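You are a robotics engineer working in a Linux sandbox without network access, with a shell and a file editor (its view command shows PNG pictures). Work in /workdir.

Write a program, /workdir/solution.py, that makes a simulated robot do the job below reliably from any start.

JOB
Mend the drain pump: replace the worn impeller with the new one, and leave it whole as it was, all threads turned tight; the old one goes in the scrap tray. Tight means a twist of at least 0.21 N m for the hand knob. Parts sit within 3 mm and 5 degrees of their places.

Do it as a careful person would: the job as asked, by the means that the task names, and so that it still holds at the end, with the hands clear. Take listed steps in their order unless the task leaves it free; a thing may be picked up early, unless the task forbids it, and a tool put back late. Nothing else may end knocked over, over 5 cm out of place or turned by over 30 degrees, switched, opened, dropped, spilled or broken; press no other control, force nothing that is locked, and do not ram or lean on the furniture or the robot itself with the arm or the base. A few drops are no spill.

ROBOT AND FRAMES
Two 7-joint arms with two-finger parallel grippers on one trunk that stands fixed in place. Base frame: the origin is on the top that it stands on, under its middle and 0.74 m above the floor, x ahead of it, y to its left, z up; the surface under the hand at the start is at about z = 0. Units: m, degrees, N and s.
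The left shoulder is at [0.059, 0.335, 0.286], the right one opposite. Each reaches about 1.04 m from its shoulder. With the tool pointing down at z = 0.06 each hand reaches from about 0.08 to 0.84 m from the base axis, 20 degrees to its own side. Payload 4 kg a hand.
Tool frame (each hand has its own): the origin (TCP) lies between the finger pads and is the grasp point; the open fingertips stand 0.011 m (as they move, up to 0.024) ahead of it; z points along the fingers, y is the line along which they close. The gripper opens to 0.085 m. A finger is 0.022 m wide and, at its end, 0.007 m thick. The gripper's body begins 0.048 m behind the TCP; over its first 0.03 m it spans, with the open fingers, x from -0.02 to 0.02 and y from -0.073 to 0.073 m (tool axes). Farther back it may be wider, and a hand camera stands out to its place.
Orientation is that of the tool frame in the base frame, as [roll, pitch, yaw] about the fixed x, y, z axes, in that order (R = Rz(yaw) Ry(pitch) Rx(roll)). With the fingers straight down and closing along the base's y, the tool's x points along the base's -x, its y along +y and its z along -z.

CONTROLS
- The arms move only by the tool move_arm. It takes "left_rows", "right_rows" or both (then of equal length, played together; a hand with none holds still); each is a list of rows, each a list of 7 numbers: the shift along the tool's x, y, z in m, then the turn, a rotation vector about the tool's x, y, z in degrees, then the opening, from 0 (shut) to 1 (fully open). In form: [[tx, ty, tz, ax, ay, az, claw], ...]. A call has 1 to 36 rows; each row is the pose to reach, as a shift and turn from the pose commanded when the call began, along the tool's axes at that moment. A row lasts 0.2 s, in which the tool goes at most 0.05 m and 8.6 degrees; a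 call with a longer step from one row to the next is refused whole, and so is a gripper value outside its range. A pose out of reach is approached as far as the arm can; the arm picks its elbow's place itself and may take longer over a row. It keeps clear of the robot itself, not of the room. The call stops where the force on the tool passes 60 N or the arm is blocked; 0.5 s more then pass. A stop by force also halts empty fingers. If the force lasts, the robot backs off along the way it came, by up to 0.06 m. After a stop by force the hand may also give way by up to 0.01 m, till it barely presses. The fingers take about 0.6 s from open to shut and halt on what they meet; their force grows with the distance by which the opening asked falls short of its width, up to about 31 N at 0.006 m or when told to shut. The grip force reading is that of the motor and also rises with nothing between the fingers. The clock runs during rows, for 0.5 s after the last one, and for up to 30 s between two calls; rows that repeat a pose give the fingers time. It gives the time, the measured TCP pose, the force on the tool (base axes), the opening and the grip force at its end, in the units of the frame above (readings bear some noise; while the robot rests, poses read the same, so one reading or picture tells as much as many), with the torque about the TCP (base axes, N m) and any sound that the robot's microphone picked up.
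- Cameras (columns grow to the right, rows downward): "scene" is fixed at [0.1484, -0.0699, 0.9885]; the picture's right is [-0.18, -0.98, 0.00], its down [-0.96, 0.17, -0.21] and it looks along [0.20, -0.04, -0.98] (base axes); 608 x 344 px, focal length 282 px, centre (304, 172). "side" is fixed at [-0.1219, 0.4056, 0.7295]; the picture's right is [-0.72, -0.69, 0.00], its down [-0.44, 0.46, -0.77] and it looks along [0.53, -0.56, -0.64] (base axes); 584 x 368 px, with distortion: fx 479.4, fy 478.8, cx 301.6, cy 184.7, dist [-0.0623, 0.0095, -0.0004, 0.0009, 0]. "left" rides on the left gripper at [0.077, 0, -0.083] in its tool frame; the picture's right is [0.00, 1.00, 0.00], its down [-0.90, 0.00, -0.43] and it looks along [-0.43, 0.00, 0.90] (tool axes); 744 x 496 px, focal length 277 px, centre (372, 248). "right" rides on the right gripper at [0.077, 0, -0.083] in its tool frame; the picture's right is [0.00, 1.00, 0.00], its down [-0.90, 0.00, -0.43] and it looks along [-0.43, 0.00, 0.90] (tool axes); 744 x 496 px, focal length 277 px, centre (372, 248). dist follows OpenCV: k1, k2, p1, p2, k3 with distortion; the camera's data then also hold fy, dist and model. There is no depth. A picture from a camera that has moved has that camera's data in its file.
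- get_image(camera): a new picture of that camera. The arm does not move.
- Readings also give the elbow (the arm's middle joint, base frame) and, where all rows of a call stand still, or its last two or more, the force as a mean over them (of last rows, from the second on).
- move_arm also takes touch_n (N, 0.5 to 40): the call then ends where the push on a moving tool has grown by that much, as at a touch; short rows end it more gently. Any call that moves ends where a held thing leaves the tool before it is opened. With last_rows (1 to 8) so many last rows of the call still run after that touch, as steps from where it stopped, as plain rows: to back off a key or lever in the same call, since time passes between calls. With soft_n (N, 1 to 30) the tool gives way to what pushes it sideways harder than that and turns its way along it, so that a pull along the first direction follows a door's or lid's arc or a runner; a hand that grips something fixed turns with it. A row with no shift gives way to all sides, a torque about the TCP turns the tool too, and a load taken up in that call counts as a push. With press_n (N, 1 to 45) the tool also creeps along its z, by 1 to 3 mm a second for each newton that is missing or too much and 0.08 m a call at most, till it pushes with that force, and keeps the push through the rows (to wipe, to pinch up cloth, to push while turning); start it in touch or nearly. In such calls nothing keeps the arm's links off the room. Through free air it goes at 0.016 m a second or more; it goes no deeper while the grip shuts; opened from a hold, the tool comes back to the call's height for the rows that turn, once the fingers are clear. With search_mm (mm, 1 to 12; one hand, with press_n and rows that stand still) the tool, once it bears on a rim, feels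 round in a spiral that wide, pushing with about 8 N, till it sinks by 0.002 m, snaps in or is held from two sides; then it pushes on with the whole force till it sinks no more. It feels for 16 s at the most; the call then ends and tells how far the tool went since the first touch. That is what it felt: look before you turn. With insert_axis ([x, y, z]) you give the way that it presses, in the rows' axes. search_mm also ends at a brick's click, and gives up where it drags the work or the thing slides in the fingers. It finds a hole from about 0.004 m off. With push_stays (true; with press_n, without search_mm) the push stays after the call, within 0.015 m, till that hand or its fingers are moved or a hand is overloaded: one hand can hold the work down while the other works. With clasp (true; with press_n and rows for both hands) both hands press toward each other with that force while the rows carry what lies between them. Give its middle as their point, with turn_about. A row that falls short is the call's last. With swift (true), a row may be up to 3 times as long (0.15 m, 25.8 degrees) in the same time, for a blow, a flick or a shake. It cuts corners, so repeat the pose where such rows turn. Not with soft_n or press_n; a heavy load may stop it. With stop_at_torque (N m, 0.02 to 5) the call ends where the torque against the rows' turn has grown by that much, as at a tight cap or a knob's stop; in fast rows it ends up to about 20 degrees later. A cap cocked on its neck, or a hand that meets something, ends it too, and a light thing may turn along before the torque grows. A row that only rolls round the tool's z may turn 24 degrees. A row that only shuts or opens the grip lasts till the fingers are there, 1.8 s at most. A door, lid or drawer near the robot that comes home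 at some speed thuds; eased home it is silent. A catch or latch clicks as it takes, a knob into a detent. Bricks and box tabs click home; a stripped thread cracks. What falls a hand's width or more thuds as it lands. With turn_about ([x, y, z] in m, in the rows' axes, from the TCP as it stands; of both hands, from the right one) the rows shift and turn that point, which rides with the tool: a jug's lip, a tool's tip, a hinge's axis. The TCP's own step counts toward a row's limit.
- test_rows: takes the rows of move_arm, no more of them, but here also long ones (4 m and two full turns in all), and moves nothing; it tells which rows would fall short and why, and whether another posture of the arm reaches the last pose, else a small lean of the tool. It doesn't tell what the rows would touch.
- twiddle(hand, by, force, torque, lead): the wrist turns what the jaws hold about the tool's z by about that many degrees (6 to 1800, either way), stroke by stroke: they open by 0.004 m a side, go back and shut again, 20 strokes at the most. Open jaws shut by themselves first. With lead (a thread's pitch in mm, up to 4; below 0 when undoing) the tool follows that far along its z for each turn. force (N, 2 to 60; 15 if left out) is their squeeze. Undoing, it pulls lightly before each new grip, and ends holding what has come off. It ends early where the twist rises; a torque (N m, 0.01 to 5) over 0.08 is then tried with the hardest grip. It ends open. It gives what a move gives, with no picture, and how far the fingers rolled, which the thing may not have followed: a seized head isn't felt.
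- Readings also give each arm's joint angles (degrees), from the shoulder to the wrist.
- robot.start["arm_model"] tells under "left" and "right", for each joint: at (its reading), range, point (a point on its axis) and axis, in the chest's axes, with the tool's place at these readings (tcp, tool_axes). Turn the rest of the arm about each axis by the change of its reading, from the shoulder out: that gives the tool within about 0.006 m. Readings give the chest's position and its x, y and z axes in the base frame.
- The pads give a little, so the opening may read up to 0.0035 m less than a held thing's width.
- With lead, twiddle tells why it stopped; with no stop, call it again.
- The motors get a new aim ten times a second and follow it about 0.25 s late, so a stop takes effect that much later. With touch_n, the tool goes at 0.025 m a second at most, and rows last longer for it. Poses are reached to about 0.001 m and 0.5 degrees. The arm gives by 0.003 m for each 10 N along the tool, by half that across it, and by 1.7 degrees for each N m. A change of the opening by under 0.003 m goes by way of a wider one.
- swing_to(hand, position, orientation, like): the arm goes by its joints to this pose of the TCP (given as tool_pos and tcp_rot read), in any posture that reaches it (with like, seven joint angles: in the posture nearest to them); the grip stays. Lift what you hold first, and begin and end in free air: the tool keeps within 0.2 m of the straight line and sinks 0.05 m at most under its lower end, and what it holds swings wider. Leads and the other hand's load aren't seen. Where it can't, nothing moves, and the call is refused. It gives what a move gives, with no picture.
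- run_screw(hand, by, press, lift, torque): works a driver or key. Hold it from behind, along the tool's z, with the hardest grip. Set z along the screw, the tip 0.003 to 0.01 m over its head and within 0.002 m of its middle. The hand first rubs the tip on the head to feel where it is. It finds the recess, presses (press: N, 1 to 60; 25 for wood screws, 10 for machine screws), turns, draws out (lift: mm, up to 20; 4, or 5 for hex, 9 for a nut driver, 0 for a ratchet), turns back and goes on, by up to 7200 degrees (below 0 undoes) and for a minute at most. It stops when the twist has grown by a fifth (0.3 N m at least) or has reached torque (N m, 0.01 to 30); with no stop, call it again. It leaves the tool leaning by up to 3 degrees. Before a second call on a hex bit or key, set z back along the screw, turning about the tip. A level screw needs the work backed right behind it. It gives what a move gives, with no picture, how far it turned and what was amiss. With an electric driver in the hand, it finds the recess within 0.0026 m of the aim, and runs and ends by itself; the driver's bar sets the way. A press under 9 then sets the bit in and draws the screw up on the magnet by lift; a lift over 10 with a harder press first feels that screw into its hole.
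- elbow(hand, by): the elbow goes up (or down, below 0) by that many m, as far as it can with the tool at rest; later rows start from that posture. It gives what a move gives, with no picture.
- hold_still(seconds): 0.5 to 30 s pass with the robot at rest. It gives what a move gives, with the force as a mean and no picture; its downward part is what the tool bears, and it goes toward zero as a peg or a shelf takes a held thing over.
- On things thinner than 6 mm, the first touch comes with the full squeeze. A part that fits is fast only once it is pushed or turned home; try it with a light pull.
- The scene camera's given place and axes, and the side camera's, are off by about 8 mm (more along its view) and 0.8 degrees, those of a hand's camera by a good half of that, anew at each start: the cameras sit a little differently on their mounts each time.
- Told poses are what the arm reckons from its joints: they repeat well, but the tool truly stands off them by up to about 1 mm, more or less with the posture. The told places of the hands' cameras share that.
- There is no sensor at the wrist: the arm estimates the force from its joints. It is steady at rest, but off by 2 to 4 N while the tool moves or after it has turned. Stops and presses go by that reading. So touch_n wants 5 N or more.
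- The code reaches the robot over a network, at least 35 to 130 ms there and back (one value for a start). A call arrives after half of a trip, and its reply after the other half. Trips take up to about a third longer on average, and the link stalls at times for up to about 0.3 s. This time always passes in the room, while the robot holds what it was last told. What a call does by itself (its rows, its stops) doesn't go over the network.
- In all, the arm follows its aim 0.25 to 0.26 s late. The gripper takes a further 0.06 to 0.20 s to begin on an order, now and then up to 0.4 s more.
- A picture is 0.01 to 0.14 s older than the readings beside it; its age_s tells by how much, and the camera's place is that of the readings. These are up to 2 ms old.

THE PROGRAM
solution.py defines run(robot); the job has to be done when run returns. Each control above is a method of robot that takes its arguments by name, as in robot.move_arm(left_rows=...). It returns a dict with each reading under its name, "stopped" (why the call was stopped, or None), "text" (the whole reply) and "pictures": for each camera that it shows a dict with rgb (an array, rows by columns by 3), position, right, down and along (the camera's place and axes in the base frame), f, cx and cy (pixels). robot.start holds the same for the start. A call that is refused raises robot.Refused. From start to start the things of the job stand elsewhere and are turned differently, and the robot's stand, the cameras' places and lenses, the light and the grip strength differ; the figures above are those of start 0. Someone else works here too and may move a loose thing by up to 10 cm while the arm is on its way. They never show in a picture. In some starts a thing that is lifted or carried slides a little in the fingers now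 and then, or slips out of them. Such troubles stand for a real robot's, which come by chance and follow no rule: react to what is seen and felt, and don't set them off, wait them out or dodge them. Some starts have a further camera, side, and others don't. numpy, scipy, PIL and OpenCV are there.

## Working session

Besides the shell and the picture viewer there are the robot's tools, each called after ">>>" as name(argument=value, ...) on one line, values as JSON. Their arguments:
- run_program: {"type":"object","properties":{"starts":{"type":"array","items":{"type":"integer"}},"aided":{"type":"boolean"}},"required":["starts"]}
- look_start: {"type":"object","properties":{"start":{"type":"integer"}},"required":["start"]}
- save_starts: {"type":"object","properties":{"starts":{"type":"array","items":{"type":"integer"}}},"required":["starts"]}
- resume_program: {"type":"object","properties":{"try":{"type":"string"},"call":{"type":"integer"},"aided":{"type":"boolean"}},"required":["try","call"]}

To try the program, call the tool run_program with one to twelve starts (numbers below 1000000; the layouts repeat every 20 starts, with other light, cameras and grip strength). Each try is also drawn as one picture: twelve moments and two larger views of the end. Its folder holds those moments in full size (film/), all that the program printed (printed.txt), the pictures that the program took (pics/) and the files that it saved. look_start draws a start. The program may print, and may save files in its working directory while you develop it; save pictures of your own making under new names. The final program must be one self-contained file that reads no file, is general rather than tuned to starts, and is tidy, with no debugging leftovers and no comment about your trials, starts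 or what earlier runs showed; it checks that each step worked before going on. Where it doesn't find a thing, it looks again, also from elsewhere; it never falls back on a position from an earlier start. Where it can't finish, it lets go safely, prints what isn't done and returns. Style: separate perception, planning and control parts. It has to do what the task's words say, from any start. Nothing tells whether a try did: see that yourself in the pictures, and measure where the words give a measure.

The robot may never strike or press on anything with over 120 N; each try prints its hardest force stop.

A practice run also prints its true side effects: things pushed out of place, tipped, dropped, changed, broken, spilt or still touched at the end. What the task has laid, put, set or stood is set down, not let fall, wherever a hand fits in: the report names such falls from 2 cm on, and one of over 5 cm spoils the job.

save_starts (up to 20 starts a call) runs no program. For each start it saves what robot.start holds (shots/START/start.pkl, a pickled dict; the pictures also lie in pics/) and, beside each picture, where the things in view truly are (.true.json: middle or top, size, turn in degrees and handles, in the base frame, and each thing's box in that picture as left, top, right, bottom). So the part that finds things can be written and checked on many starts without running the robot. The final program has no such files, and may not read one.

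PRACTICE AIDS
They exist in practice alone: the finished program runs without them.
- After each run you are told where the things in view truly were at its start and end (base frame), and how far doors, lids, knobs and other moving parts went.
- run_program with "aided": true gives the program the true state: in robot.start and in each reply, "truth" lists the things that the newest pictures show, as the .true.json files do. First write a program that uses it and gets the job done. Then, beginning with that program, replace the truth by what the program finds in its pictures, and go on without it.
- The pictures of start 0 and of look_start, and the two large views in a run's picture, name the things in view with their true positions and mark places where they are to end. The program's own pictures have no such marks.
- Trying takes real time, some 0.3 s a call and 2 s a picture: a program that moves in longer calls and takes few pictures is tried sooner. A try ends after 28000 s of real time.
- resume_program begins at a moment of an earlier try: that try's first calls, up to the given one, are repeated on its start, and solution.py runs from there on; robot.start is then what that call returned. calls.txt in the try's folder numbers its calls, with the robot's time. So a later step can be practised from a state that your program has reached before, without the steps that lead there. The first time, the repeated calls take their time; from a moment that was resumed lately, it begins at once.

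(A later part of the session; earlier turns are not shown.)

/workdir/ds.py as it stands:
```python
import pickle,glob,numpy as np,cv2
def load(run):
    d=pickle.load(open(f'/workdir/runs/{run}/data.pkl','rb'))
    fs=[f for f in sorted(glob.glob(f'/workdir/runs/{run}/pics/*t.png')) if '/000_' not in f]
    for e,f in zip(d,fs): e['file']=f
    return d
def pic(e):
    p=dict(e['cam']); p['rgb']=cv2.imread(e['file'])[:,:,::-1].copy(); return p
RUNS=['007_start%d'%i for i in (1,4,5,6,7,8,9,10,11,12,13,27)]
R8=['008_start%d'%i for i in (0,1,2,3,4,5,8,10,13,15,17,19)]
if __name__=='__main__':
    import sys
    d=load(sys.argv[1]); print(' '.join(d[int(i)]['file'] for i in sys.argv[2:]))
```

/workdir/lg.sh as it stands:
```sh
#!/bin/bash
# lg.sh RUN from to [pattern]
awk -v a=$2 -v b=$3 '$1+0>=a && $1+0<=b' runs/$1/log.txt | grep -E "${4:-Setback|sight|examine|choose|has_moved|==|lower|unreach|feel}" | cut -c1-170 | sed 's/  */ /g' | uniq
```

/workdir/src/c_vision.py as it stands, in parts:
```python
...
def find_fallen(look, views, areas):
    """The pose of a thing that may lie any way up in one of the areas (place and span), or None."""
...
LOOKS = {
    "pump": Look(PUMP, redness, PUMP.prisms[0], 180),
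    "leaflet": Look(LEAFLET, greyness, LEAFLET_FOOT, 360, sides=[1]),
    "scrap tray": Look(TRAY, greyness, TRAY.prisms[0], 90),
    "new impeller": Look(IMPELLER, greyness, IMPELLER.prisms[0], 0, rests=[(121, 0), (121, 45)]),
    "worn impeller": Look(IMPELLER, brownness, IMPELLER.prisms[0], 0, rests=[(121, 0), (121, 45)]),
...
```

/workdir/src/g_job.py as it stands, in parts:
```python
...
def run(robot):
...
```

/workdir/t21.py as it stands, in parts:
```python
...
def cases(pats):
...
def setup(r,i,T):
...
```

```bash
cd /workdir; ./lg.sh 020_start6 520 930 'Setback|sight|examine|choose|==|lower|unreach|feel|travel' | cut -c1-175 | grep -v "travel" ; echo; awk '$1+0>=655 && $1+0<=673' runs/020_start6/log.txt | cut -c1-260;  awk '$1+0>=915 && $1+0<=925' runs/020_start6/log.txt | cut -c1-260
```

```text
 523.5 Setback: dropped on purpose
 556.1 sight pump housing False (331.0 37.7 0.0 y0.0 t0) err(-146.0 85.9 38.0 y73) tilt 121 pic 38 13.1s
 556.1 sight_fallen pump housing True (450.6 -55.6 47.1 y-84.5 t121) err(-26.5 -7.4 85.1 y-12) tilt 121 a0.80 pic 38 172.3s
 608.7 examine pump housing True (451.0 -55.7 46.6 y-73.1 t121) err(-26.0 -7.5 84.6 y-0) tilt 121 a0.80 pic 41 58.0s
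 608.7 == fit the pump housing
 608.7 choose None pic 41 0.0s
 608.7 unreachable right hand would fall short: row 6, 7, 8 (row 6: joint 6, 7 at its end (1 is at the shoulder); short by 0.001 m and 54.0 degrees; another posture of
 608.7 unreachable right hand would fall short: row 6, 7, 8 (row 6: joint 6, 7 at its end (1 is at the shoulder); short by 0.001 m and 51.0 degrees; another posture of
 608.7 choose None pic 41 0.4s
 608.7 choose None pic 41 0.0s
 608.7 choose None pic 41 0.1s
 608.7 unreachable right hand would fall short: row 9, 10, 11 (row 9: joint 6, 7 at its end (1 is at the shoulder); short by 0.001 m and 58.0 degrees; another posture 
 608.7 unreachable right hand would fall short: row 6, 7, 8 (row 6: joint 6, 7 at its end (1 is at the shoulder); short by 0.001 m and 60.0 degrees; another posture of
 608.7 unreachable right hand would fall short: row 6, 7, 8 (row 6: joint 6, 7 at its end (1 is at the shoulder); short by 0.002 m and 54.0 degrees; another posture of
 608.7 choose None pic 41 0.5s
 608.7 choose None pic 41 0.0s
 608.7 choose None pic 41 0.1s
 608.7 unreachable right hand would fall short: row 6, 7, 8 (row 6: joint 6, 7 at its end (1 is at the shoulder); short by 0.001 m and 59.0 degrees; another posture of
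 608.7 unreachable right hand would fall short: row 7, 8, 9 (row 7: joint 6, 7 at its end (1 is at the shoulder); short by 0.001 m and 60.0 degrees; another posture of
 608.7 choose (454.2 -30.8 46.7 y-97.3 t153) pic 41 0.4s
 649.4 feel 7 [453.5 -30.6 46. ] [155.6, 12.6, 77.2] F [0.7, 0.2, -0.8] op 0.072 q [63, 46, 14, 100, 28, 39, 5]
 654.4 feel 12 [453.9 -29.9 91. ] [155.6, 12.4, 77.2] F [0.8, -0.5, -0.3] op 0.0579 q [62, 41, 13, 99, 27, 44, 8]
 654.4 choose (119.9 122.6 62.2 y172.7 t130) pic 42 0.9s
 670.6 sight_load pump housing (108.8 124.1 82.6 y142.6 t60) err(-24.8 7.0 56.6 y-11) tilt 60 a0.63 pic 43 0.3s
 672.9 Setback: the arm fell short of its aim
 677.7 feel 21 [119.3 119.3 200.5] [-165.4, -49.8, -13.1] F [0.0, -0.3, -2.1] op 0.0576 q [88, 43, -39, 100, 66, 92, -161]
 677.7 sight scrap tray True (344.0 -140.1 0.0 y90.4 t0) err(-1.0 -0.1 0.0 y0) tilt 0 a0.78 pic 44 0.2s
 677.7 sight worn impeller True (344.1 -140.6 4.0 y91.0 t0) err(-0.9 0.4 0.0 y1) tilt 0 a0.60 pic 44 0.4s
 677.7 sight clamp plate True (508.2 -99.2 0.0 y30.4 t0) err(-1.8 0.8 0.0 y0) tilt 0 a0.77 pic 44 0.4s
 677.7 sight hand knob True (389.1 99.6 0.0 y39.0 t0) err(-0.9 0.6 0.0 y0) tilt 0 a0.83 pic 44 0.2s
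 677.7 sight hand knob True (219.6 30.7 0.0 y11.1 t0) err(-0.4 -0.3 0.0 y0) tilt 0 a0.85 pic 44 0.2s
 677.7 choose (122.8 130.4 54.8 y148.2 t130) pic 44 0.3s
 688.9 sight_load pump housing (113.7 135.6 75.8 y122.5 t60) err(-19.0 16.5 54.8 y-4) tilt 61 a0.68 pic 45 0.5s
 694.4 feel 16 [123.1 132.7 60.3] [171.8, -49.8, -28.0] F [0.1, -0.6, 0.7] op 0.057 q [92, 68, -20, 64, 44, 99, -153] stopped in row 14 (right hand): the force on 
 697.0 sight_load pump housing (113.5 136.6 34.1 y102.6 t60) err(-19.0 16.0 53.1 y-20) tilt 61 a0.69 pic 46 0.3s
 697.0 lower 3.8 pic 46 1.1s
 722.5 sight pump housing False (113.5 136.6 30.3 y102.6 t60) err(-22.7 21.4 49.3 y-55) tilt 90 pic 49 11.8s
 722.5 sight_fallen pump housing True (120.0 136.2 30.5 y158.9 t90) err(-16.2 21.0 49.5 y1) tilt 90 a0.68 pic 49 179.5s
 774.5 examine pump housing True (120.3 136.4 29.2 y156.8 t90) err(-15.9 21.2 48.2 y-1) tilt 90 a0.70 pic 52 71.7s
 833.1 sight pump housing False (120.3 136.4 29.2 y156.8 t90) err(-15.9 21.2 48.2 y-1) tilt 90 pic 55 10.3s
 833.1 sight_fallen pump housing True (120.2 136.2 29.9 y158.5 t90) err(-16.0 21.1 48.9 y0) tilt 90 a0.69 pic 55 186.3s
 886.7 examine pump housing True (120.2 136.2 29.7 y159.0 t90) err(-16.0 21.0 48.7 y1) tilt 90 a0.69 pic 58 75.1s
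 886.7 == fit the pump housing
 886.7 choose None pic 58 0.0s
 886.7 choose (185.0 108.1 42.8 y-22.2 t139) pic 58 0.2s
 924.1 feel 7 [184. 108.1 50.6] [170.9, -39.7, 164.0] F [-3.0, -0.3, -0.5] op 0.04 q [21, 58, -44, 105, -6, 34, 116] stopped in row 7 (right hand): the force on t
 924.1 Setback: the fingers met something on the way to the pump housing

 657.9       travel 3 [454.2 -29.6 133.6] [155.6, 12.5, 77.2] F [0.6, 0.1, 0.5] op 0.0579 q [63, 37, 14, 97, 25, 50, 11]
 666.6       travel 33 [119.4 122.2 324. ] [-179.6, -50.0, -7.5] F [2.6, 1.4, 0.9] op 0.0576 q [101, 33, -15, 80, 49, 99, -129]
 670.6       travel 17 [119.9 122.6 107.1] [-179.6, -49.9, -7.5] F [1.7, 0.8, 0.3] op 0.0576 q [98, 52, -19, 92, 56, 82, -154]
 670.6    sight_load pump housing (108.8 124.1 82.6 y142.6 t60) err(-24.8 7.0 56.6 y-11) tilt 60 a0.63 pic 43 0.3s
 670.6    route top 101 [3] pic 43 0.0s
 672.9       travel 5 [119.5 119.8  96.6] [-165.4, -49.9, -13.1] F [2.9, 0.8, -0.1] op 0.0576 q [92, 54, -33, 103, 72, 84, -172]
 672.9 Setback: the arm fell short of its aim
 918.0       travel 2 [154.  122.6 200. ] [179.7, 0.2, -161.7] F [-4.4, -1.1, -1.1] op 0.0848 q [52, 32, -41, 92, 23, 64, 100]
 920.2       travel 8 [185.7 107.8 200.4] [171.0, -39.9, 163.5] F [-1.4, -0.3, -1.0] op 0.04 q [16, 42, -51, 100, -12, 52, 109]
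 922.0       travel 6 [184.9 108.1  72.2] [171.2, -40.0, 163.6] F [-2.0, -0.4, -1.0] op 0.04 q [20, 56, -45, 105, -8, 36, 115]
 924.1       feel 7 [184.  108.1  50.6] [170.9, -39.7, 164.0] F [-3.0, -0.3, -0.5] op 0.04 q [21, 58, -44, 105, -6, 34, 116] stopped in row 7 (right hand): the force on the tool changed by as much as was asked; the commanded pose now l
 924.1 Setback: the fingers met something on the way to the pump housing
 924.1    route top 200 [4] pic 58 0.0s
```

```bash
cd /workdir && ./lg.sh 020_start11 480 715 'Setback|sight|examine|choose|==|lower|unreach|feel' | cut -c1-175 ; echo; awk '$1+0>=590 && $1+0<=601' runs/020_start11/log.txt | cut -c1-260;  awk '$1+0>=700 && $1+0<=712' runs/020_start11/log.txt | cut -c1-260; ls runs/020_start11 runs/020_start11/film
```

```text
 482.3 Setback: dropped on purpose
 509.2 sight worn impeller False (324.8 100.4 0.0 y0.0 t0) err(33.8 -41.6 -38.0 y5) tilt 121 pic 28 1.7s
 509.2 sight_fallen worn impeller True (295.6 131.5 78.5 y84.8 t121) err(4.6 -10.5 40.5 y-0) tilt 121 a0.74 pic 28 73.5s
 562.0 examine worn impeller True (295.1 131.5 78.8 y85.0 t121) err(4.1 -10.5 40.8 y0) tilt 121 a0.74 pic 31 35.2s
 562.0 == put the worn impeller in the scrap tray
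 562.0 choose None pic 31 0.0s
 562.0 choose None pic 31 0.1s
 562.0 choose None pic 31 0.0s
 562.0 choose (289.6 145.0 89.6 y-67.8 t139) pic 31 0.2s
 600.7 feel 7 [290.1 146.8 118.9] [178.5, 40.8, 111.5] F [-2.2, 1.3, 1.3] op 0.0569 q [79, 65, 5, 45, 20, 103, 35] stopped in row 3 (right hand): the force on the t
 600.7 Setback: the fingers met something on the way to the worn impeller
 626.2 sight worn impeller False (295.1 131.5 78.8 y85.0 t121) err(4.1 -10.5 40.8 y0) tilt 121 pic 34 4.7s
 626.2 sight_fallen worn impeller True (295.1 131.5 78.8 y84.7 t121) err(4.1 -10.5 40.8 y-0) tilt 121 a0.72 pic 34 74.8s
 676.5 examine worn impeller True (295.2 131.5 78.6 y85.2 t121) err(4.2 -10.5 40.6 y0) tilt 121 a0.75 pic 37 30.1s
 676.5 == put the worn impeller in the scrap tray
 676.5 choose None pic 37 0.0s
 676.5 choose (289.6 144.9 89.3 y-67.6 t139) pic 37 0.1s
 711.9 Setback: the arm fell short of its aim

 592.9       travel 1 [291.4 142.3 200.3] [-180.0, 0.0, -176.1] F [-1.1, -0.6, -0.3] op 0.0852 q [51, 36, -22, 78, 14, 68, 109]
 595.6       travel 11 [289.6 144.9 200.8] [179.4, 41.1, 111.8] F [-0.7, 1.3, -0.8] op 0.0564 q [79, 61, 6, 38, 21, 113, 40]
 597.2       travel 5 [288.3 146.1 119.9] [179.4, 41.2, 112.0] F [-2.2, 0.8, 1.9] op 0.0569 q [79, 66, 5, 44, 20, 104, 36]
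 598.3       travel 3 [288.5 146.3 119.9] [179.3, 40.9, 111.7] F [-3.0, 2.1, 0.4] op 0.0569 q [79, 66, 5, 44, 20, 104, 36]
 599.5       travel 3 [289.1 145.9 119.6] [179.2, 40.8, 111.9] F [-4.3, 5.9, 0.8] op 0.0571 q [79, 65, 5, 44, 20, 103, 36]
 600.7       feel 7 [290.1 146.8 118.9] [178.5, 40.8, 111.5] F [-2.2, 1.3, 1.3] op 0.0569 q [79, 65, 5, 45, 20, 103, 35] stopped in row 3 (right hand): the force on the tool changed by as much as was asked; the commanded pose now l
 600.7 Setback: the fingers met something on the way to the worn impeller
 600.7    route top 200 [3] pic 31 0.0s
 707.4       travel 1 [291.1 142.  200.4] [179.8, 0.0, -176.0] F [-0.3, -0.3, 2.2] op 0.0852 q [44, 39, -35, 78, 23, 70, 103]
 710.3       travel 11 [289.6 144.7 200. ] [179.2, 41.2, 111.8] F [-0.5, 0.1, -0.4] op 0.0564 q [76, 62, -5, 38, 28, 114, 36]
 711.9       travel 5 [291.2 147.8 125.9] [177.8, 41.1, 111.1] F [0.6, 3.8, 12.7] op 0.0576 q [76, 65, -5, 44, 28, 105, 32]
 711.9 Setback: the arm fell short of its aim
 711.9    route top 200 [2] pic 37 0.0s
runs/020_start11:
calls.txt
data.pkl
film
film.png
log.txt
pics
printed.txt
solution.py
state.pkl

runs/020_start11/film:
00_0s.png
01_25s.png
02_83s.png
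03_114s.png
04_145s.png
05_185s.png
06_267s.png
07_330s.png
08_416s.png
09_540s.png
10_822s.png
11_945s.png
```

```bash
cd /workdir && ./lg.sh 020_start12 354 800 'Setback|sight_|examine|choose \(|==|lower|feel' | grep -v "choose None" | cut -c1-175 ; echo; ./lg.sh 020_start9 352 1580 'Setback|sight_|examine|choose \(|==|lower|feel|sight hand' | cut -c1-150 | awk '$1<560 || $1>850'
```

```text
 354.7 Setback: dropped on purpose
 411.6 examine hand knob True (234.6 -77.0 25.1 y8.4 t178) err(0.6 -1.0 25.1 y35) tilt 180 a0.82 pic 16 7.4s
 411.6 == take off hand knob 2
 411.6 choose (248.2 -84.1 24.9 y-27.6 t128) pic 16 0.1s
 426.7 feel 6 [249.1 -84.8 25.1] [179.1, -52.2, 153.3] F [-0.4, 0.8, -0.4] op 0.0391 q [8, 58, -14, 109, -30, 56, 159]
 429.8 feel 4 [249.2 -84.7 40.5] [179.1, -52.2, 153.3] F [1.2, -0.1, -2.3] op 0.0301 q [8, 55, -14, 110, -29, 58, 158]
 429.8 choose (338.5 -60.5 31.4 y2.4 t145) pic 17 0.1s
 436.2 sight_load hand knob (338.0 -61.3 61.5 y6.0 t95) err(-13.0 -0.3 18.5 y4) tilt 93 a0.00 pic 18 0.2s
 441.6 feel 16 [339.5 -60.8 34.2] [179.9, 35.1, -177.6] F [1.1, 0.0, 1.5] op 0.0301 q [104, 52, 51, 140, 24, -14, 87] stopped in row 15 (right hand): the force on 
 443.5 sight_load hand knob (338.5 -60.6 18.8 y6.0 t95) err(-12.5 -0.6 18.8 y4) tilt 93 a0.00 pic 19 0.2s
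 443.5 lower 2.7 pic 19 0.5s
 503.8 examine hand knob True (338.2 -65.5 15.4 y1.8 t90) err(-12.8 -0.5 20.4 y18) tilt 90 a0.78 pic 25 8.2s
 503.8 == take off the clamp plate
 503.8 choose (324.8 100.0 123.3 y-90.2 t180) pic 25 0.1s
 517.7 choose (324.8 100.0 123.3 y-90.2 t180) pic 26 0.0s
 523.2 feel 7 [324.5 99.7 123. ] [-180.0, 0.0, 89.6] F [0.8, -0.8, 1.2] op 0.058 q [59, 37, 2, 90, -1, 53, 32]
 527.6 feel 11 [324.7 99.4 163.1] [179.9, 0.0, 89.6] F [1.3, -0.4, -2.7] op 0.044 q [59, 34, 2, 87, -1, 59, 32]
 527.6 choose (160.0 50.0 23.5 y-90.2 t180) pic 26 0.2s
 534.9 sight_load clamp plate (159.9 49.6 44.2 y-0.3 t0) err(-0.1 -0.4 -0.8 y-0) tilt 0 a0.87 pic 27 0.2s
 540.5 feel 16 [160.5 50.3 23.4] [179.9, 0.0, 89.6] F [-0.2, 0.9, 0.0] op 0.044 q [75, 38, 0, 117, 0, 25, 15] stopped in row 15 (right hand): the force on the too
 542.4 sight_load clamp plate (160.5 50.8 0.0 y-0.4 t0) err(-0.5 -0.2 0.0 y-0) tilt 0 a0.79 pic 28 0.2s
 542.4 lower 0.0 pic 28 0.6s
 545.2 == take off the pump housing
 545.2 choose (324.8 100.0 128.0 y-0.2 t180) pic 29 0.2s
 552.0 choose (324.8 100.0 128.0 y-0.3 t180) pic 30 0.1s
 557.2 feel 7 [324.5 99.6 128.7] [179.8, 0.1, 179.8] F [0.4, 0.3, 2.0] op 0.0403 q [48, 38, -16, 89, 12, 54, 111]
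 561.5 feel 12 [324.6 99.6 173.9] [179.7, 0.1, 179.8] F [-1.2, 0.0, -1.9] op 0.0239 q [47, 34, -18, 86, 12, 61, 112]
 561.5 choose (260.0 260.0 70.0 y-0.3 t180) pic 30 0.2s
 568.8 sight_load pump housing (259.6 260.1 45.7 y-0.2 t0) err(-8.2 0.1 35.7 y-0) tilt 22 a0.06 pic 31 0.5s
 574.9 feel 16 [258.9 259.6 93. ] [179.8, 0.1, 179.8] F [1.9, 0.9, 1.3] op 0.0239 q [65, 54, -15, 62, 13, 65, 101] stopped in row 3 (right hand): the force on the 
 576.8 sight_load pump housing (258.0 258.7 22.8 y-0.2 t0) err(-3.8 -0.3 29.8 y-0) tilt 13 a0.19 pic 32 0.4s
 576.8 lower 22.8 pic 32 1.1s
 576.8 Setback: the pump housing came down on something
 582.4 feel 22 [258.5 259. 201. ] [-179.7, -0.3, 179.8] F [0.1, -0.8, -2.5] op 0.0239 q [65, 50, -17, 51, 12, 81, 102]
 582.4 choose (260.0 260.0 70.0 y-0.3 t180) pic 33 0.1s
 587.3 sight_load pump housing (258.6 258.5 45.0 y-0.2 t0) err(-3.2 -0.5 30.0 y-0) tilt 13 a0.12 pic 34 0.3s
 592.2 feel 16 [260.9 260.6 93. ] [179.8, 0.1, 179.8] F [-0.4, 1.1, -0.3] op 0.0239 q [64, 55, -16, 61, 15, 66, 100] stopped in row 5 (right hand): the force on th
 594.1 sight_load pump housing (260.4 260.6 22.9 y-0.2 t0) err(-3.4 -0.4 29.9 y-0) tilt 13 a0.20 pic 35 0.3s
 594.1 lower 22.9 pic 35 0.8s
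 594.1 Setback: the pump housing came down on something
 599.6 feel 22 [260.1 259.4 199.9] [179.7, 0.1, 179.8] F [0.1, -0.2, -1.5] op 0.0239 q [64, 49, -18, 52, 14, 80, 102]
 599.6 choose (260.0 260.0 70.0 y-0.3 t180) pic 36 0.1s
 604.8 sight_load pump housing (260.3 260.1 45.3 y-0.2 t0) err(-2.5 -0.9 30.3 y-0) tilt 13 a0.15 pic 37 0.4s
 608.5 feel 16 [260.2 260. 92.9] [179.8, 0.1, 179.8] F [-1.2, -0.2, 0.9] op 0.0239 q [64, 55, -17, 61, 16, 66, 100] stopped in row 5 (right hand): the force on th
 610.3 sight_load pump housing (260.3 260.4 22.9 y-0.2 t0) err(-2.5 -0.6 29.9 y-0) tilt 13 a0.20 pic 38 0.4s
 610.3 lower 22.9 pic 38 0.8s
 610.3 Setback: the pump housing came down on something
 615.9 feel 22 [259.6 259.6 200.3] [179.7, 0.1, 179.8] F [0.7, 0.4, -1.5] op 0.0239 q [64, 49, -19, 52, 14, 80, 101]
 615.9 choose (260.0 260.0 70.0 y-0.3 t180) pic 39 0.1s
 620.8 sight_load pump housing (260.0 260.3 44.8 y-0.2 t0) err(-2.7 -0.1 28.8 y-6) tilt 13 a0.15 pic 40 0.4s
 624.5 feel 16 [260.5 260.1 92.3] [179.8, 0.1, 179.8] F [0.6, -0.1, -0.6] op 0.0236 q [63, 55, -18, 61, 17, 66, 99] stopped in row 6 (right hand): the force on the
 626.5 sight_load pump housing (260.6 260.7 3.7 y6.3 t0) err(-2.1 0.3 9.7 y0) tilt 12 a0.42 pic 41 0.3s
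 626.5 lower 3.7 pic 41 0.8s
 626.5 Setback: the pump housing came down on something
 632.0 feel 22 [259.7 259.6 200.7] [179.7, 0.1, 179.8] F [-0.3, -0.7, -1.5] op 0.0236 q [63, 50, -20, 52, 15, 80, 100]
 632.0 choose (259.9 260.0 88.6 y-0.3 t180) pic 42 0.1s
 636.8 sight_load pump housing (260.0 259.8 45.5 y6.3 t0) err(-2.7 0.4 9.5 y0) tilt 12 a0.37 pic 43 0.4s
 642.4 feel 16 [259.9 259.8 92. ] [179.8, 0.1, 179.8] F [-0.2, 0.6, -0.6] op 0.0236 q [63, 55, -20, 62, 18, 66, 98] stopped in row 15 (right hand): the force on th
 644.3 sight_load pump housing (260.4 260.4 -0.2 y7.6 t0) err(-1.4 -0.0 5.8 y2) tilt 11 a0.46 pic 44 0.5s
 644.3 lower -0.2 pic 44 1.0s
 712.4 examine pump housing True (272.2 259.8 0.0 y6.8 t0) err(0.5 0.2 0.0 y-0) tilt 0 a0.76 pic 51 82.2s
 712.4 == take off the pump housing
 712.4 == put the worn impeller in the scrap tray
 712.4 choose (324.8 100.0 102.0 y-0.2 t180) pic 51 0.2s
 747.1 choose (324.8 100.0 102.0 y-0.5 t180) pic 52 0.2s
 751.7 feel 7 [324.1 100.2 101.5] [180.0, 0.1, 179.2] F [-0.2, -1.4, 0.7] op 0.0295 q [49, 40, -15, 91, 12, 51, 111]
 755.2 feel 8 [324.3 100.1 130.1] [180.0, 0.1, 179.2] F [0.4, -2.2, -1.3] op 0.0149 q [49, 38, -14, 89, 11, 55, 112]
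 755.2 choose (389.7 -190.7 42.0 y-0.4 t180) pic 52 0.2s
 763.8 choose (396.1 -189.7 42.0 y-0.2 t180) pic 53 0.1s
 767.1 sight_load worn impeller (396.0 -189.9 52.6 y1.4 t0) err(-1.0 0.1 0.6 y0) tilt 0 a0.76 pic 54 0.2s
 773.0 feel 18 [ 395.7 -190.1 42.2] [-179.9, -0.1, 178.4] F [0.8, 0.8, 0.9] op 0.0149 q [14, 34, -12, 121, 15, 26, 141] stopped in row 17 (right hand): the force 
 774.9 sight_load worn impeller (396.2 -190.0 4.4 y13.3 t0) err(-0.8 0.0 0.4 y0) tilt 0 a0.71 pic 55 0.2s
 774.9 lower 0.4 pic 55 0.6s
 778.6 == fit the new impeller
 778.6 choose (271.6 -31.4 38.0 y-45.8 t180) pic 57 0.2s
 784.2 choose (272.9 -31.1 38.0 y-45.7 t180) pic 58 0.1s
 788.5 feel 7 [272.9 -31.5 38.3] [-179.7, 0.0, 134.3] F [-1.2, -0.2, 0.4] op 0.0304 q [62, 34, 11, 121, -14, 26, 94]
 792.3 feel 8 [273. -31.4 66.5] [-179.8, 0.0, 134.3] F [-0.3, 1.2, -1.3] op 0.0149 q [64, 30, 13, 120, -13, 31, 93]
 792.3 choose (324.8 100.0 102.0 y-0.2 t180) pic 59 0.1s
 798.5 sight_load new impeller (324.6 99.7 110.6 y89.7 t0) err(0.6 -0.3 -1.4 y-0) tilt 0 a0.74 pic 60 0.2s

 352.5 Setback: dropped on purpose
 382.9 sight hand knob False (254.5 144.6 0.0 y0.0 t0) err(23.5 44.6 0.0 y16) tilt 0 pic 13 0.6s
 382.9 sight_fallen hand knob True (223.5 92.9 10.2 y61.2 t45) err(-7.5 -7.1 10.2 y5) tilt 0 a0.58 pic 13 27.5s
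 436.1 examine hand knob False (223.5 92.9 10.2 y61.2 t45) err(-7.5 -7.1 10.2 y5) tilt 0 pic 16 7.0s
 465.2 sight hand knob False (223.5 92.9 10.2 y61.2 t45) err(-7.5 -7.1 10.2 y5) tilt 0 pic 20 3.4s
 465.2 sight_fallen hand knob True (240.2 90.3 12.2 y126.1 t57) err(9.2 -9.7 12.2 y-2) tilt 0 a0.56 pic 20 42.4s
 513.2 examine hand knob True (224.1 93.2 9.1 y66.4 t42) err(-6.9 -6.8 9.1 y10) tilt 0 a0.57 pic 23 16.9s
 513.2 == take off hand knob 2
 513.2 choose (231.9 107.8 36.5 y39.4 t156) pic 23 0.1s
 537.3 feel 6 [231.1 107.5 36.2] [-166.2, -20.4, -145.7] F [-0.9, -0.8, 2.1] op 0.0392 q [52, 63, -35, 71, 28, 81, 128]
 538.6 Setback: the fingers missed the hand knob
 853.1 feel 12 [324.9 151.3 173.6] [-179.9, -0.3, 179.6] F [-1.0, -0.3, -1.6] op 0.024 q [40, 45, -40, 74, 29, 71, 98]
 853.1 choose (490.0 -170.0 70.0 y-0.4 t180) pic 51 0.2s
 859.2 Setback: dropped on purpose
 891.4 sight_fallen pump housing True (391.6 -35.7 46.4 y-98.5 t121) err(22.5 -5.0 87.4 y-0) tilt 121 a0.74 pic 54 164.8s
 949.1 examine pump housing True (392.0 -36.1 46.5 y-98.2 t121) err(22.9 -5.4 87.5 y-0) tilt 121 a0.73 pic 57 70.2s
 949.1 == take off the pump housing
 949.1 choose (378.6 -11.9 47.2 y-61.1 t158) pic 57 0.3s
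 989.9 feel 7 [377.9 -12.7 46.9] [172.3, 21.1, 116.2] F [1.1, 0.9, 0.9] op 0.0721 q [62, 43, 4, 104, 29, 43, 36]
 995.5 feel 12 [377.6 -12.2 92.9] [172.3, 21.0, 116.2] F [-0.8, 0.9, -2.5] op 0.0575 q [61, 38, 2, 102, 27, 49, 39]
 995.5 choose (509.3 -206.8 48.7 y-61.1 t130) pic 58 0.2s
1003.8 sight_load pump housing (512.8 -213.7 70.4 y-13.0 t50) err(14.3 -19.8 43.4 y-1) tilt 49 a0.64 pic 59 0.4s
1009.5 feel 16 [ 509.1 -206.7 48.6] [179.7, -50.0, 119.3] F [-0.8, -0.3, 1.2] op 0.0575 q [-22, 65, -27, 78, -17, 71, 133] stopped in row 15 (right ha
1011.3 sight_load pump housing (513.4 -214.1 24.8 y-10.7 t50) err(13.9 -20.2 42.8 y1) tilt 49 a0.65 pic 60 0.4s
1011.3 lower 2.4 pic 60 1.0s
1048.3 sight_fallen pump housing True (503.7 -211.9 29.8 y-70.5 t90) err(21.0 -15.9 48.8 y-1) tilt 90 a0.67 pic 63 111.9s
1102.6 examine pump housing True (503.5 -211.9 29.6 y-70.4 t90) err(20.8 -16.0 48.6 y-0) tilt 90 a0.69 pic 66 75.0s
1102.6 == put the worn impeller in the scrap tray
1102.6 choose (324.8 150.7 102.0 y-0.3 t180) pic 66 0.2s
1138.0 choose (324.8 150.7 102.0 y-1.5 t180) pic 67 0.1s
1142.2 feel 7 [325.5 150.3 101.3] [-179.9, -0.1, 178.5] F [-0.3, -0.4, -1.3] op 0.03 q [52, 45, -16, 80, 14, 56, 107]
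1145.5 feel 8 [325.9 150.4 130.4] [180.0, -0.1, 178.5] F [0.8, -0.5, -2.4] op 0.0149 q [52, 43, -17, 79, 13, 60, 108]
1145.5 choose (197.0 -63.3 42.0 y-12.5 t180) pic 67 0.2s
1153.8 choose (197.1 -63.5 42.0 y-12.5 t180) pic 68 0.1s
1156.0 sight_load worn impeller (197.2 -63.5 50.1 y-15.6 t0) err(0.2 0.5 -1.9 y-1) tilt 0 a0.69 pic 69 0.3s
1162.0 feel 17 [197.7 -63.6 42.2] [-180.0, -0.1, 170.4] F [-0.8, -0.4, 0.8] op 0.0149 q [54, 30, -11, 133, 18, 18, 90] stopped in row 17 (right hand):
1163.9 sight_load worn impeller (197.6 -63.5 1.7 y-13.1 t0) err(0.6 0.5 -2.3 y-1) tilt 0 a0.72 pic 70 0.2s
1163.9 lower -2.3 pic 70 0.6s
1167.3 == fit the new impeller
1167.3 choose (345.3 3.0 38.0 y-43.1 t180) pic 72 0.2s
1172.8 choose (342.4 3.3 38.0 y-37.0 t180) pic 73 0.1s
1177.0 feel 7 [342.9 2.8 37.4] [-179.9, 0.1, 142.7] F [-0.8, -0.7, -0.3] op 0.03 q [43, 40, -10, 108, 12, 33, 83]
1180.8 feel 8 [343.5 3.4 66.1] [-180.0, 0.0, 142.7] F [1.3, 1.3, -2.0] op 0.0149 q [42, 37, -11, 106, 11, 38, 83]
1180.8 choose (324.8 150.7 102.0 y-0.3 t180) pic 74 0.1s
1187.4 sight_load new impeller (325.3 150.1 109.6 y90.6 t0) err(0.3 0.1 -3.4 y-0) tilt 0 a0.67 pic 75 0.3s
1193.7 feel 18 [325.8 150.5 102. ] [-179.9, 0.0, 178.7] F [-1.3, -2.2, 0.1] op 0.0149 q [50, 46, -20, 80, 17, 57, 105] stopped in row 18 (right hand):
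1195.7 sight_load new impeller (325.8 150.5 62.2 y89.4 t0) err(0.8 0.5 -1.8 y-1) tilt 0 a0.70 pic 76 0.3s
1195.7 lower -1.8 pic 76 0.8s
1198.6 == fit the pump housing
1198.6 choose (474.0 -147.6 41.9 y-69.3 t135) pic 77 0.2s
1207.5 feel 6 [ 474.6 -148. 41.3] [152.6, 37.2, 93.2] F [1.1, 0.2, 0.4] op 0.04 q [65, 51, 19, 110, 51, 39, 5]
1212.2 feel 12 [ 474.5 -147.8 87.1] [152.6, 37.1, 93.2] F [-0.6, 0.3, -2.1] op 0.0235 q [64, 45, 18, 110, 49, 44, 10]
1212.2 choose (504.9 -202.9 70.6 y-69.3 t130) pic 78 0.2s
1219.1 sight_load pump housing (500.5 -190.5 45.0 y31.1 t0) err(0.6 0.5 0.0 y10) tilt 1 a0.79 pic 79 0.4s
1225.0 feel 16 [ 502.4 -203.8 70.6] [-179.6, -49.9, 100.0] F [-1.5, 0.1, 2.0] op 0.0232 q [-40, 65, -48, 95, -6, 49, 112] stopped in row 15 (right han
1226.9 sight_load pump housing (500.2 -190.3 0.7 y31.3 t0) err(1.7 0.1 0.7 y20) tilt 1 a0.79 pic 80 0.3s
1226.9 lower 0.7 pic 80 0.9s
1288.8 examine pump housing True (500.2 -190.2 0.0 y9.9 t0) err(0.6 0.1 0.0 y-1) tilt 0 a0.73 pic 86 82.2s
1288.8 choose (500.2 -190.2 70.0 y-20.1 t180) pic 86 0.2s
1323.2 choose (500.0 -190.1 70.0 y-20.1 t180) pic 87 0.2s
1328.4 feel 7 [ 500.3 -189.8 69.7] [-180.0, -0.1, 160.0] F [-2.2, -0.3, 1.7] op 0.04 q [8, 39, -14, 101, 13, 42, 131]
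1333.1 feel 12 [ 500.4 -190.1 115. ] [179.9, -0.1, 160.0] F [1.5, 0.5, -3.7] op 0.024 q [8, 34, -14, 99, 11, 48, 133]
1333.1 choose (324.8 150.7 128.0 y-30.3 t180) pic 88 0.2s
1343.9 sight_load pump housing (324.1 151.4 122.8 y0.4 t0) err(0.3 0.2 -0.2 y-1) tilt 0 a0.71 pic 89 0.4s
1351.8 feel 26 [325.6 150.8 128.2] [-179.9, -0.1, 149.4] F [0.3, -1.3, -0.2] op 0.024 q [53, 43, -14, 79, 11, 60, 80] stopped in row 26 (right hand): 
1353.7 sight_load pump housing (324.6 151.4 58.7 y-0.0 t0) err(-0.2 1.4 0.7 y-0) tilt 0 a0.84 pic 90 0.3s
1353.7 lower 0.7 pic 90 1.0s
1356.7 == fit the clamp plate
1356.7 choose (359.9 -129.4 23.5 y-89.9 t180) pic 91 0.1s
1363.5 choose (359.9 -129.2 23.5 y-89.9 t180) pic 92 0.0s
1367.8 feel 7 [ 360.5 -128.1 23.3] [179.9, 0.1, 89.9] F [-1.2, -1.4, 0.6] op 0.0575 q [33, 36, -1, 123, 2, 21, 55]
1372.9 feel 11 [ 360.2 -128. 62.8] [179.9, 0.1, 89.9] F [-0.2, 0.0, -1.1] op 0.044 q [34, 30, 0, 121, 0, 28, 56]
1372.9 choose (324.8 150.7 123.3 y-90.3 t180) pic 93 0.1s
1380.9 sight_load clamp plate (324.8 150.7 160.4 y-0.1 t0) err(-0.2 1.7 0.4 y-0) tilt 0 a0.79 pic 94 0.2s
1388.2 feel 24 [325.1 152. 123.3] [-180.0, 0.1, 90.0] F [1.5, 1.2, -1.7] op 0.044 q [62, 42, 1, 79, -1, 58, 29] stopped in row 24 (right hand): the fo
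1390.0 sight_load clamp plate (324.8 151.6 100.8 y-0.2 t0) err(-1.2 1.6 0.8 y-0) tilt 0 a0.74 pic 95 0.2s
1390.0 lower 1.0 pic 95 0.5s
1392.9 == start hand knob 1 on its stud
1392.9 choose (230.6 100.2 32.5 y19.4 t180) pic 96 0.2s
1399.9 sight hand knob True (200.6 166.1 0.0 y50.2 t0) err(-1.4 -6.9 5.0 y-27) tilt 90 a0.48 pic 97 1.2s
1399.9 choose (200.6 166.1 32.5 y50.2 t180) pic 97 0.1s
1406.3 sight hand knob False (200.6 166.1 0.0 y50.2 t0) err(-1.4 -6.9 5.0 y-27) tilt 90 pic 98 1.4s
1436.1 sight hand knob False (200.6 166.1 0.0 y50.2 t0) err(-1.4 -6.9 5.0 y-27) tilt 90 pic 101 2.2s
1436.1 sight_fallen hand knob True (419.0 111.4 114.4 y-99.4 t68) err(217.0 -61.6 119.4 y-32) tilt 90 a0.48 pic 101 25.7s
1488.6 examine hand knob False (419.0 111.4 114.4 y-99.4 t68) err(217.0 -61.6 119.4 y-32) tilt 90 pic 104 0.0s
1513.7 sight hand knob False (419.0 111.4 114.4 y-99.4 t68) err(217.0 -61.6 119.4 y-32) tilt 90 pic 108 1.2s
1513.7 sight_fallen hand knob False (419.0 111.4 114.4 y-99.4 t68) err(217.0 -61.6 119.4 y-32) tilt 90 pic 108 35.8s
1571.1 sight hand knob False (419.0 111.4 114.4 y-99.4 t68) err(217.0 -61.6 119.4 y-32) tilt 90 pic 113 1.0s
1571.1 sight_fallen hand knob False (419.0 111.4 114.4 y-99.4 t68) err(217.0 -61.6 119.4 y-32) tilt 90 pic 113 45.7s
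1571.1 Setback: the hand knob is nowhere to be seen
```

```bash
cd /workdir && ./lg.sh 020_start10 360 1500 'Setback|sight|examine|choose \(|==|lower|feel' | cut -c1-175 ; cat mont.py | head -20; ls runs/020_start10/pics | head -50 | tail -8
```

```text
 364.0 Setback: dropped on purpose
 393.9 sight clamp plate False (283.7 84.9 0.0 y0.0 t0) err(-4.3 -0.1 0.0 y15) tilt 67 pic 17 7.7s
 393.9 sight_fallen clamp plate True (280.3 87.1 20.4 y-14.9 t68) err(-7.7 2.1 20.4 y0) tilt 67 a0.79 pic 17 124.7s
 451.6 examine clamp plate False (280.3 87.1 20.4 y-14.9 t68) err(-7.7 2.1 20.4 y0) tilt 67 pic 20 107.2s
 501.9 sight clamp plate False (280.3 87.1 20.4 y-14.9 t68) err(-7.7 2.1 20.4 y0) tilt 67 pic 24 9.6s
 501.9 sight_fallen clamp plate True (280.3 87.2 20.8 y-15.0 t67) err(-7.7 2.2 20.8 y0) tilt 67 a0.77 pic 24 130.2s
 548.9 examine clamp plate False (280.3 87.2 20.8 y-15.0 t67) err(-7.7 2.2 20.8 y0) tilt 67 pic 27 100.6s
 600.6 sight clamp plate False (280.3 87.2 20.8 y-15.0 t67) err(-7.7 2.2 20.8 y0) tilt 67 pic 32 4.8s
 600.6 sight_fallen clamp plate True (280.5 87.2 19.8 y-14.9 t67) err(-7.5 2.2 19.8 y0) tilt 67 a0.77 pic 32 201.9s
 650.0 examine clamp plate True (280.4 87.2 20.6 y-15.0 t67) err(-7.6 2.2 20.6 y0) tilt 67 a0.78 pic 35 41.8s
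 650.0 == take off the clamp plate
 650.0 Setback: the hand can't get at the clamp plate
 706.5 sight clamp plate False (280.4 87.2 20.6 y-15.0 t67) err(-7.6 2.2 20.6 y0) tilt 67 pic 38 10.3s
 706.5 sight_fallen clamp plate True (280.5 87.3 20.7 y165.1 t67) err(-7.5 2.3 20.7 y0) tilt 67 a0.78 pic 38 137.6s
 760.5 examine clamp plate False (280.5 87.3 20.7 y165.1 t67) err(-7.5 2.3 20.7 y0) tilt 67 pic 41 104.0s
 810.8 sight clamp plate False (280.5 87.3 20.7 y165.1 t67) err(-7.5 2.3 20.7 y0) tilt 67 pic 45 12.6s
 810.8 sight_fallen clamp plate True (280.4 87.3 20.5 y-15.0 t67) err(-7.6 2.3 20.5 y0) tilt 67 a0.76 pic 45 159.6s
 861.9 examine clamp plate False (280.4 87.3 20.5 y-15.0 t67) err(-7.6 2.3 20.5 y0) tilt 67 pic 48 99.8s
 913.7 sight clamp plate False (280.4 87.3 20.5 y-15.0 t67) err(-7.6 2.3 20.5 y0) tilt 67 pic 53 4.8s
 913.7 sight_fallen clamp plate True (280.8 87.0 19.3 y-14.8 t67) err(-7.2 2.0 19.3 y0) tilt 67 a0.77 pic 53 190.3s
 960.1 examine clamp plate True (280.5 87.2 20.7 y-14.9 t67) err(-7.5 2.2 20.7 y0) tilt 67 a0.77 pic 56 42.2s
 960.1 == take off the clamp plate
 960.1 Setback: the hand can't get at the clamp plate
1018.8 sight clamp plate False (280.5 87.2 20.7 y-14.9 t67) err(-7.5 2.2 20.7 y0) tilt 67 pic 59 7.7s
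1018.8 sight_fallen clamp plate True (280.5 87.2 20.6 y-14.9 t67) err(-7.5 2.2 20.6 y0) tilt 67 a0.78 pic 59 112.0s
1070.1 examine clamp plate False (280.5 87.2 20.6 y-14.9 t67) err(-7.5 2.2 20.6 y0) tilt 67 pic 62 50.5s
1120.4 sight clamp plate False (280.5 87.2 20.6 y-14.9 t67) err(-7.5 2.2 20.6 y0) tilt 67 pic 66 11.8s
1120.4 sight_fallen clamp plate True (280.3 87.2 20.2 y-14.9 t67) err(-7.7 2.2 20.2 y0) tilt 67 a0.77 pic 66 168.9s
1170.2 examine clamp plate True (280.6 87.3 20.7 y-14.9 t67) err(-7.4 2.3 20.7 y0) tilt 67 a0.77 pic 69 106.8s
1170.2 == take off the clamp plate
1170.2 Setback: the hand can't get at the clamp plate
1227.4 sight clamp plate False (280.6 87.3 20.7 y-14.9 t67) err(-7.4 2.3 20.7 y0) tilt 67 pic 72 10.5s
1227.4 sight_fallen clamp plate True (280.5 87.4 20.8 y165.1 t67) err(-7.5 2.4 20.8 y0) tilt 67 a0.77 pic 72 138.3s
1284.0 examine clamp plate False (280.5 87.4 20.8 y165.1 t67) err(-7.5 2.4 20.8 y0) tilt 67 pic 75 111.9s
1333.0 sight clamp plate False (280.5 87.4 20.8 y165.1 t67) err(-7.5 2.4 20.8 y0) tilt 67 pic 79 9.9s
1333.0 sight_fallen clamp plate True (280.4 87.1 20.0 y-14.9 t67) err(-7.6 2.1 20.0 y0) tilt 67 a0.78 pic 79 147.8s
1383.3 examine clamp plate False (280.4 87.1 20.0 y-14.9 t67) err(-7.6 2.1 20.0 y0) tilt 67 pic 82 39.9s
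1436.2 sight clamp plate False (280.4 87.1 20.0 y-14.9 t67) err(-7.6 2.1 20.0 y0) tilt 67 pic 87 4.8s
1436.2 sight_fallen clamp plate True (280.8 87.2 19.6 y-14.8 t67) err(-7.2 2.2 19.6 y0) tilt 67 a0.77 pic 87 191.8s
1485.4 examine clamp plate False (280.8 87.2 19.6 y-14.8 t67) err(-7.2 2.2 19.6 y0) tilt 67 pic 90 42.3s
1485.4 Setback: the clamp plate is nowhere to be seen
import sys
from PIL import Image, ImageDraw
# usage: mont.py out cols rot crop(x0,y0,x1,y1 or -) scale files...
out,cols,rot,crop,sc=sys.argv[1:6]; fs=sys.argv[6:]
cols=int(cols); sc=float(sc); ims=[]
for f in fs:
    im=Image.open(f).convert('RGB')
    if crop!='-': im=im.crop(tuple(map(int,crop.split(','))))
    if int(rot): im=im.rotate(int(rot),expand=True)
    if sc!=1: im=im.resize((int(im.width*sc),int(im.height*sc)),Image.LANCZOS)
    ImageDraw.Draw(im).text((3,3),'/'.join(f.split('/')[-3:]),fill=(255,255,0))
    ims.append(im)
w=max(i.width for i in ims);h=max(i.height for i in ims)
W=Image.new('RGB',(w*cols,h*((len(ims)+cols-1)//cols)))
for k,i in enumerate(ims): W.paste(i,(w*(k%cols),h*(k//cols)))
W.save(out)
243_right.json
243_right.png
248_right.json
248_right.png
253_right.json
253_right.png
258_right.json
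258_right.png
```

```bash
cd /workdir && cat dev.py && cat > t22.py <<'E'
from t21 import *
import cProfile,pstats
cs=cases(['020'])
for c in cs: print(c[1],c[2],c[3]['name'],c[3]['tilt'])
dist,r,i,T=[c for c in cs if 'hous' in c[3]['name']][0]
sc,V,c=setup(r,i,T); L=LOOKS[T['name']]
cProfile.run('find_fallen(L,V,[(c,0.15)])','/tmp/p'); pstats.Stats('/tmp/p').sort_stats('cumtime').print_stats(22)
E
python t22.py | cut -c1-150
```

```text
import sys,glob,numpy as np,cv2
from ds import *
for f in sorted(glob.glob('/workdir/src/[a-z]_*.py')): exec(compile(open(f).read(),f,'exec'))
np.set_printoptions(precision=2,suppress=True,linewidth=200)
def mkview(e,mount):
    return View(pic(e),pose_of(e['pos'],axes=e['R']),mount,[(hand_shape(e['op']),pose_of(e['pos'],axes=e['R']))])
def tr(e,name): return [t for t in e['truth'] if t['name']==name]
def draw(view,items,box=None,sc=4):
    im=view.rgb.astype(np.uint8)
    P=[view.outline(s,p)[1] for s,p in items]
    if box is None:
        A=np.vstack(P); lo=np.maximum(A.min(0)-12,0).astype(int); hi=np.minimum(A.max(0)+12,im.shape[1::-1]).astype(int)
    else: lo,hi=np.array(box[:2]),np.array(box[2:])
    if sc>50: sc=sc/max(hi-lo)
    im=cv2.resize(im[lo[1]:hi[1],lo[0]:hi[0]],None,fx=sc,fy=sc,interpolation=cv2.INTER_CUBIC)
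    for p in P:
        for u in (p-lo+0.5)*sc-0.5: cv2.circle(im,tuple(np.round(u).astype(int)),1,(0,255,0),-1)
    return im
def sheet(ims,out,cols=3):
    h=max(i.shape[0] for i in ims); w=max(i.shape[1] for i in ims)
    W=np.zeros((h*((len(ims)+cols-1)//cols),w*cols,3),np.uint8)
    for k,i in enumerate(ims): W[h*(k//cols):h*(k//cols)+i.shape[0],w*(k%cols):w*(k%cols)+i.shape[1]]=i
    cv2.imwrite(out,W[:,:,::-1])
def calib(d):
    m=Mount(d[1]['cam'],pose_of(d[1]['pos'],axes=d[1]['R'])); V=[mkview(e,m) for e in d[2:7]]
    c=tr(d[2],'clamp plate')[0]['centre']; P=pose_of(c[:2])
    m.error[:3]=E0.get(d[0]['file'].split('/')[3][4:],np.zeros(3))
    P=refine(PUMP,P,V,[.01,.01,0,0,0,5],m,reaches=(20,20,16,16,12,12,8,8,6,6,4,4,3,2,2,1.5,1.5))
    return m,V,P,c
E0={}
def mount(r,d):
    m=Mount(d[1]['cam'],pose_of(d[1]['pos'],axes=d[1]['R'])); m.error=pickle.load(open('/workdir/mounts.pkl','rb'))[r]; return m
def tpose(e,name,near=None):
    T=tr(e,name)
    if not T: return None
    t=min(T,key=lambda t:np.linalg.norm(np.array(t['centre'][:2])-e['pos'][:2]))
    P=pose_of((*t['centre'][:2],t['foot_top_z'][0]),t['yaw']+(0 if 'knob' in name else 90))
    return P@pose_of((0.0138,0)) if 'housing' in name else P
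def anypose(d,name):
    for e in d:
        P=tpose(e,name)
        if P is not None: return P@pose_of((-0.0965,0)) if name=='leaflet' else P
def load2(r):
    d=load(r); S=pickle.load(open(f'/workdir/runs/{r}/state.pkl','rb'))
    m=Mount(d[0]['cam'],pose_of(d[0]['pos'],axes=d[0]['R'])); m.told=S['told']; m.error=S['error']
    return d,m,S['pump']
020_start0 28 hand knob 90
020_start0 35 clamp plate 15
020_start10 75 clamp plate 67
020_start11 31 worn impeller 121
020_start12 16 hand knob 180
020_start12 25 hand knob 90
020_start12 118 hand knob 60
020_start123 64 hand knob 90
020_start123 71 hand knob 60
020_start2 28 worn impeller 121
020_start4 56 pump housing 90
020_start6 41 pump housing 121
020_start6 70 pump housing 90
020_start7 24 pump housing 90
020_start7 70 hand knob 90
020_start7 86 hand knob 60
020_start9 46 hand knob 90
020_start9 57 pump housing 121
020_start9 66 pump housing 90
Wed Dec 23 09:43:43 2026    /tmp/p

         26352941 function calls (26257541 primitive calls) in 81.407 seconds

   Ordered by: cumulative time
   List reduced from 181 to 22 due to restriction <22>

   ncalls  tottime  percall  cumtime  percall filename:lineno(function)
        1    0.000    0.000   81.407   81.407 {built-in method builtins.exec}
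        1    0.000    0.000   81.407   81.407 <string>:1(<module>)
        1    0.001    0.001   81.407   81.407 /workdir/src/c_vision.py:323(find_fallen)
     1995    0.029    0.000   62.847    0.032 /workdir/src/c_vision.py:191(edge_scores)
     5985    5.443    0.001   62.484    0.010 /workdir/src/c_vision.py:140(edge_scores)
     8730    0.273    0.000   51.025    0.006 /workdir/src/c_vision.py:130(outline)
     1068    0.132    0.000   46.732    0.044 /workdir/src/c_vision.py:303(best_shift)
199806/139326    0.095    0.000   36.576    0.000 {built-in method builtins.sorted}
      966    0.005    0.000   36.512    0.038 /workdir/src/c_vision.py:331(<genexpr>)
        3    0.003    0.001   35.901   11.967 /workdir/src/c_vision.py:309(tumble)
     8760    1.048    0.000   30.428    0.003 /workdir/src/c_vision.py:123(shows)
   341550   15.582    0.000   26.998    0.000 /workdir/src/a_geometry.py:170(exits)
   105120    0.537    0.000   26.106    0.000 /workdir/src/a_geometry.py:206(exits)
   986339   18.947    0.000   18.947    0.000 {method 'reduce' of 'numpy.ufunc' objects}
     8730    0.697    0.000   18.739    0.002 /workdir/src/a_geometry.py:211(edges)
      183    0.200    0.001   18.066    0.099 /workdir/src/c_vision.py:160(refine)
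      918    0.003    0.000   16.290    0.018 /workdir/src/c_vision.py:196(support)
       31    0.000    0.000   15.568    0.502 /workdir/src/c_vision.py:218(likeliest)
       34    0.004    0.000   15.568    0.458 {built-in method builtins.max}
    32235    7.742    0.000   13.789    0.000 /workdir/src/c_vision.py:119(project)
    34920    3.231    0.000   12.896    0.000 /workdir/src/a_geometry.py:148(edges)
       12    0.002    0.000   12.817    1.068 /workdir/src/c_vision.py:222(best_turn)
```

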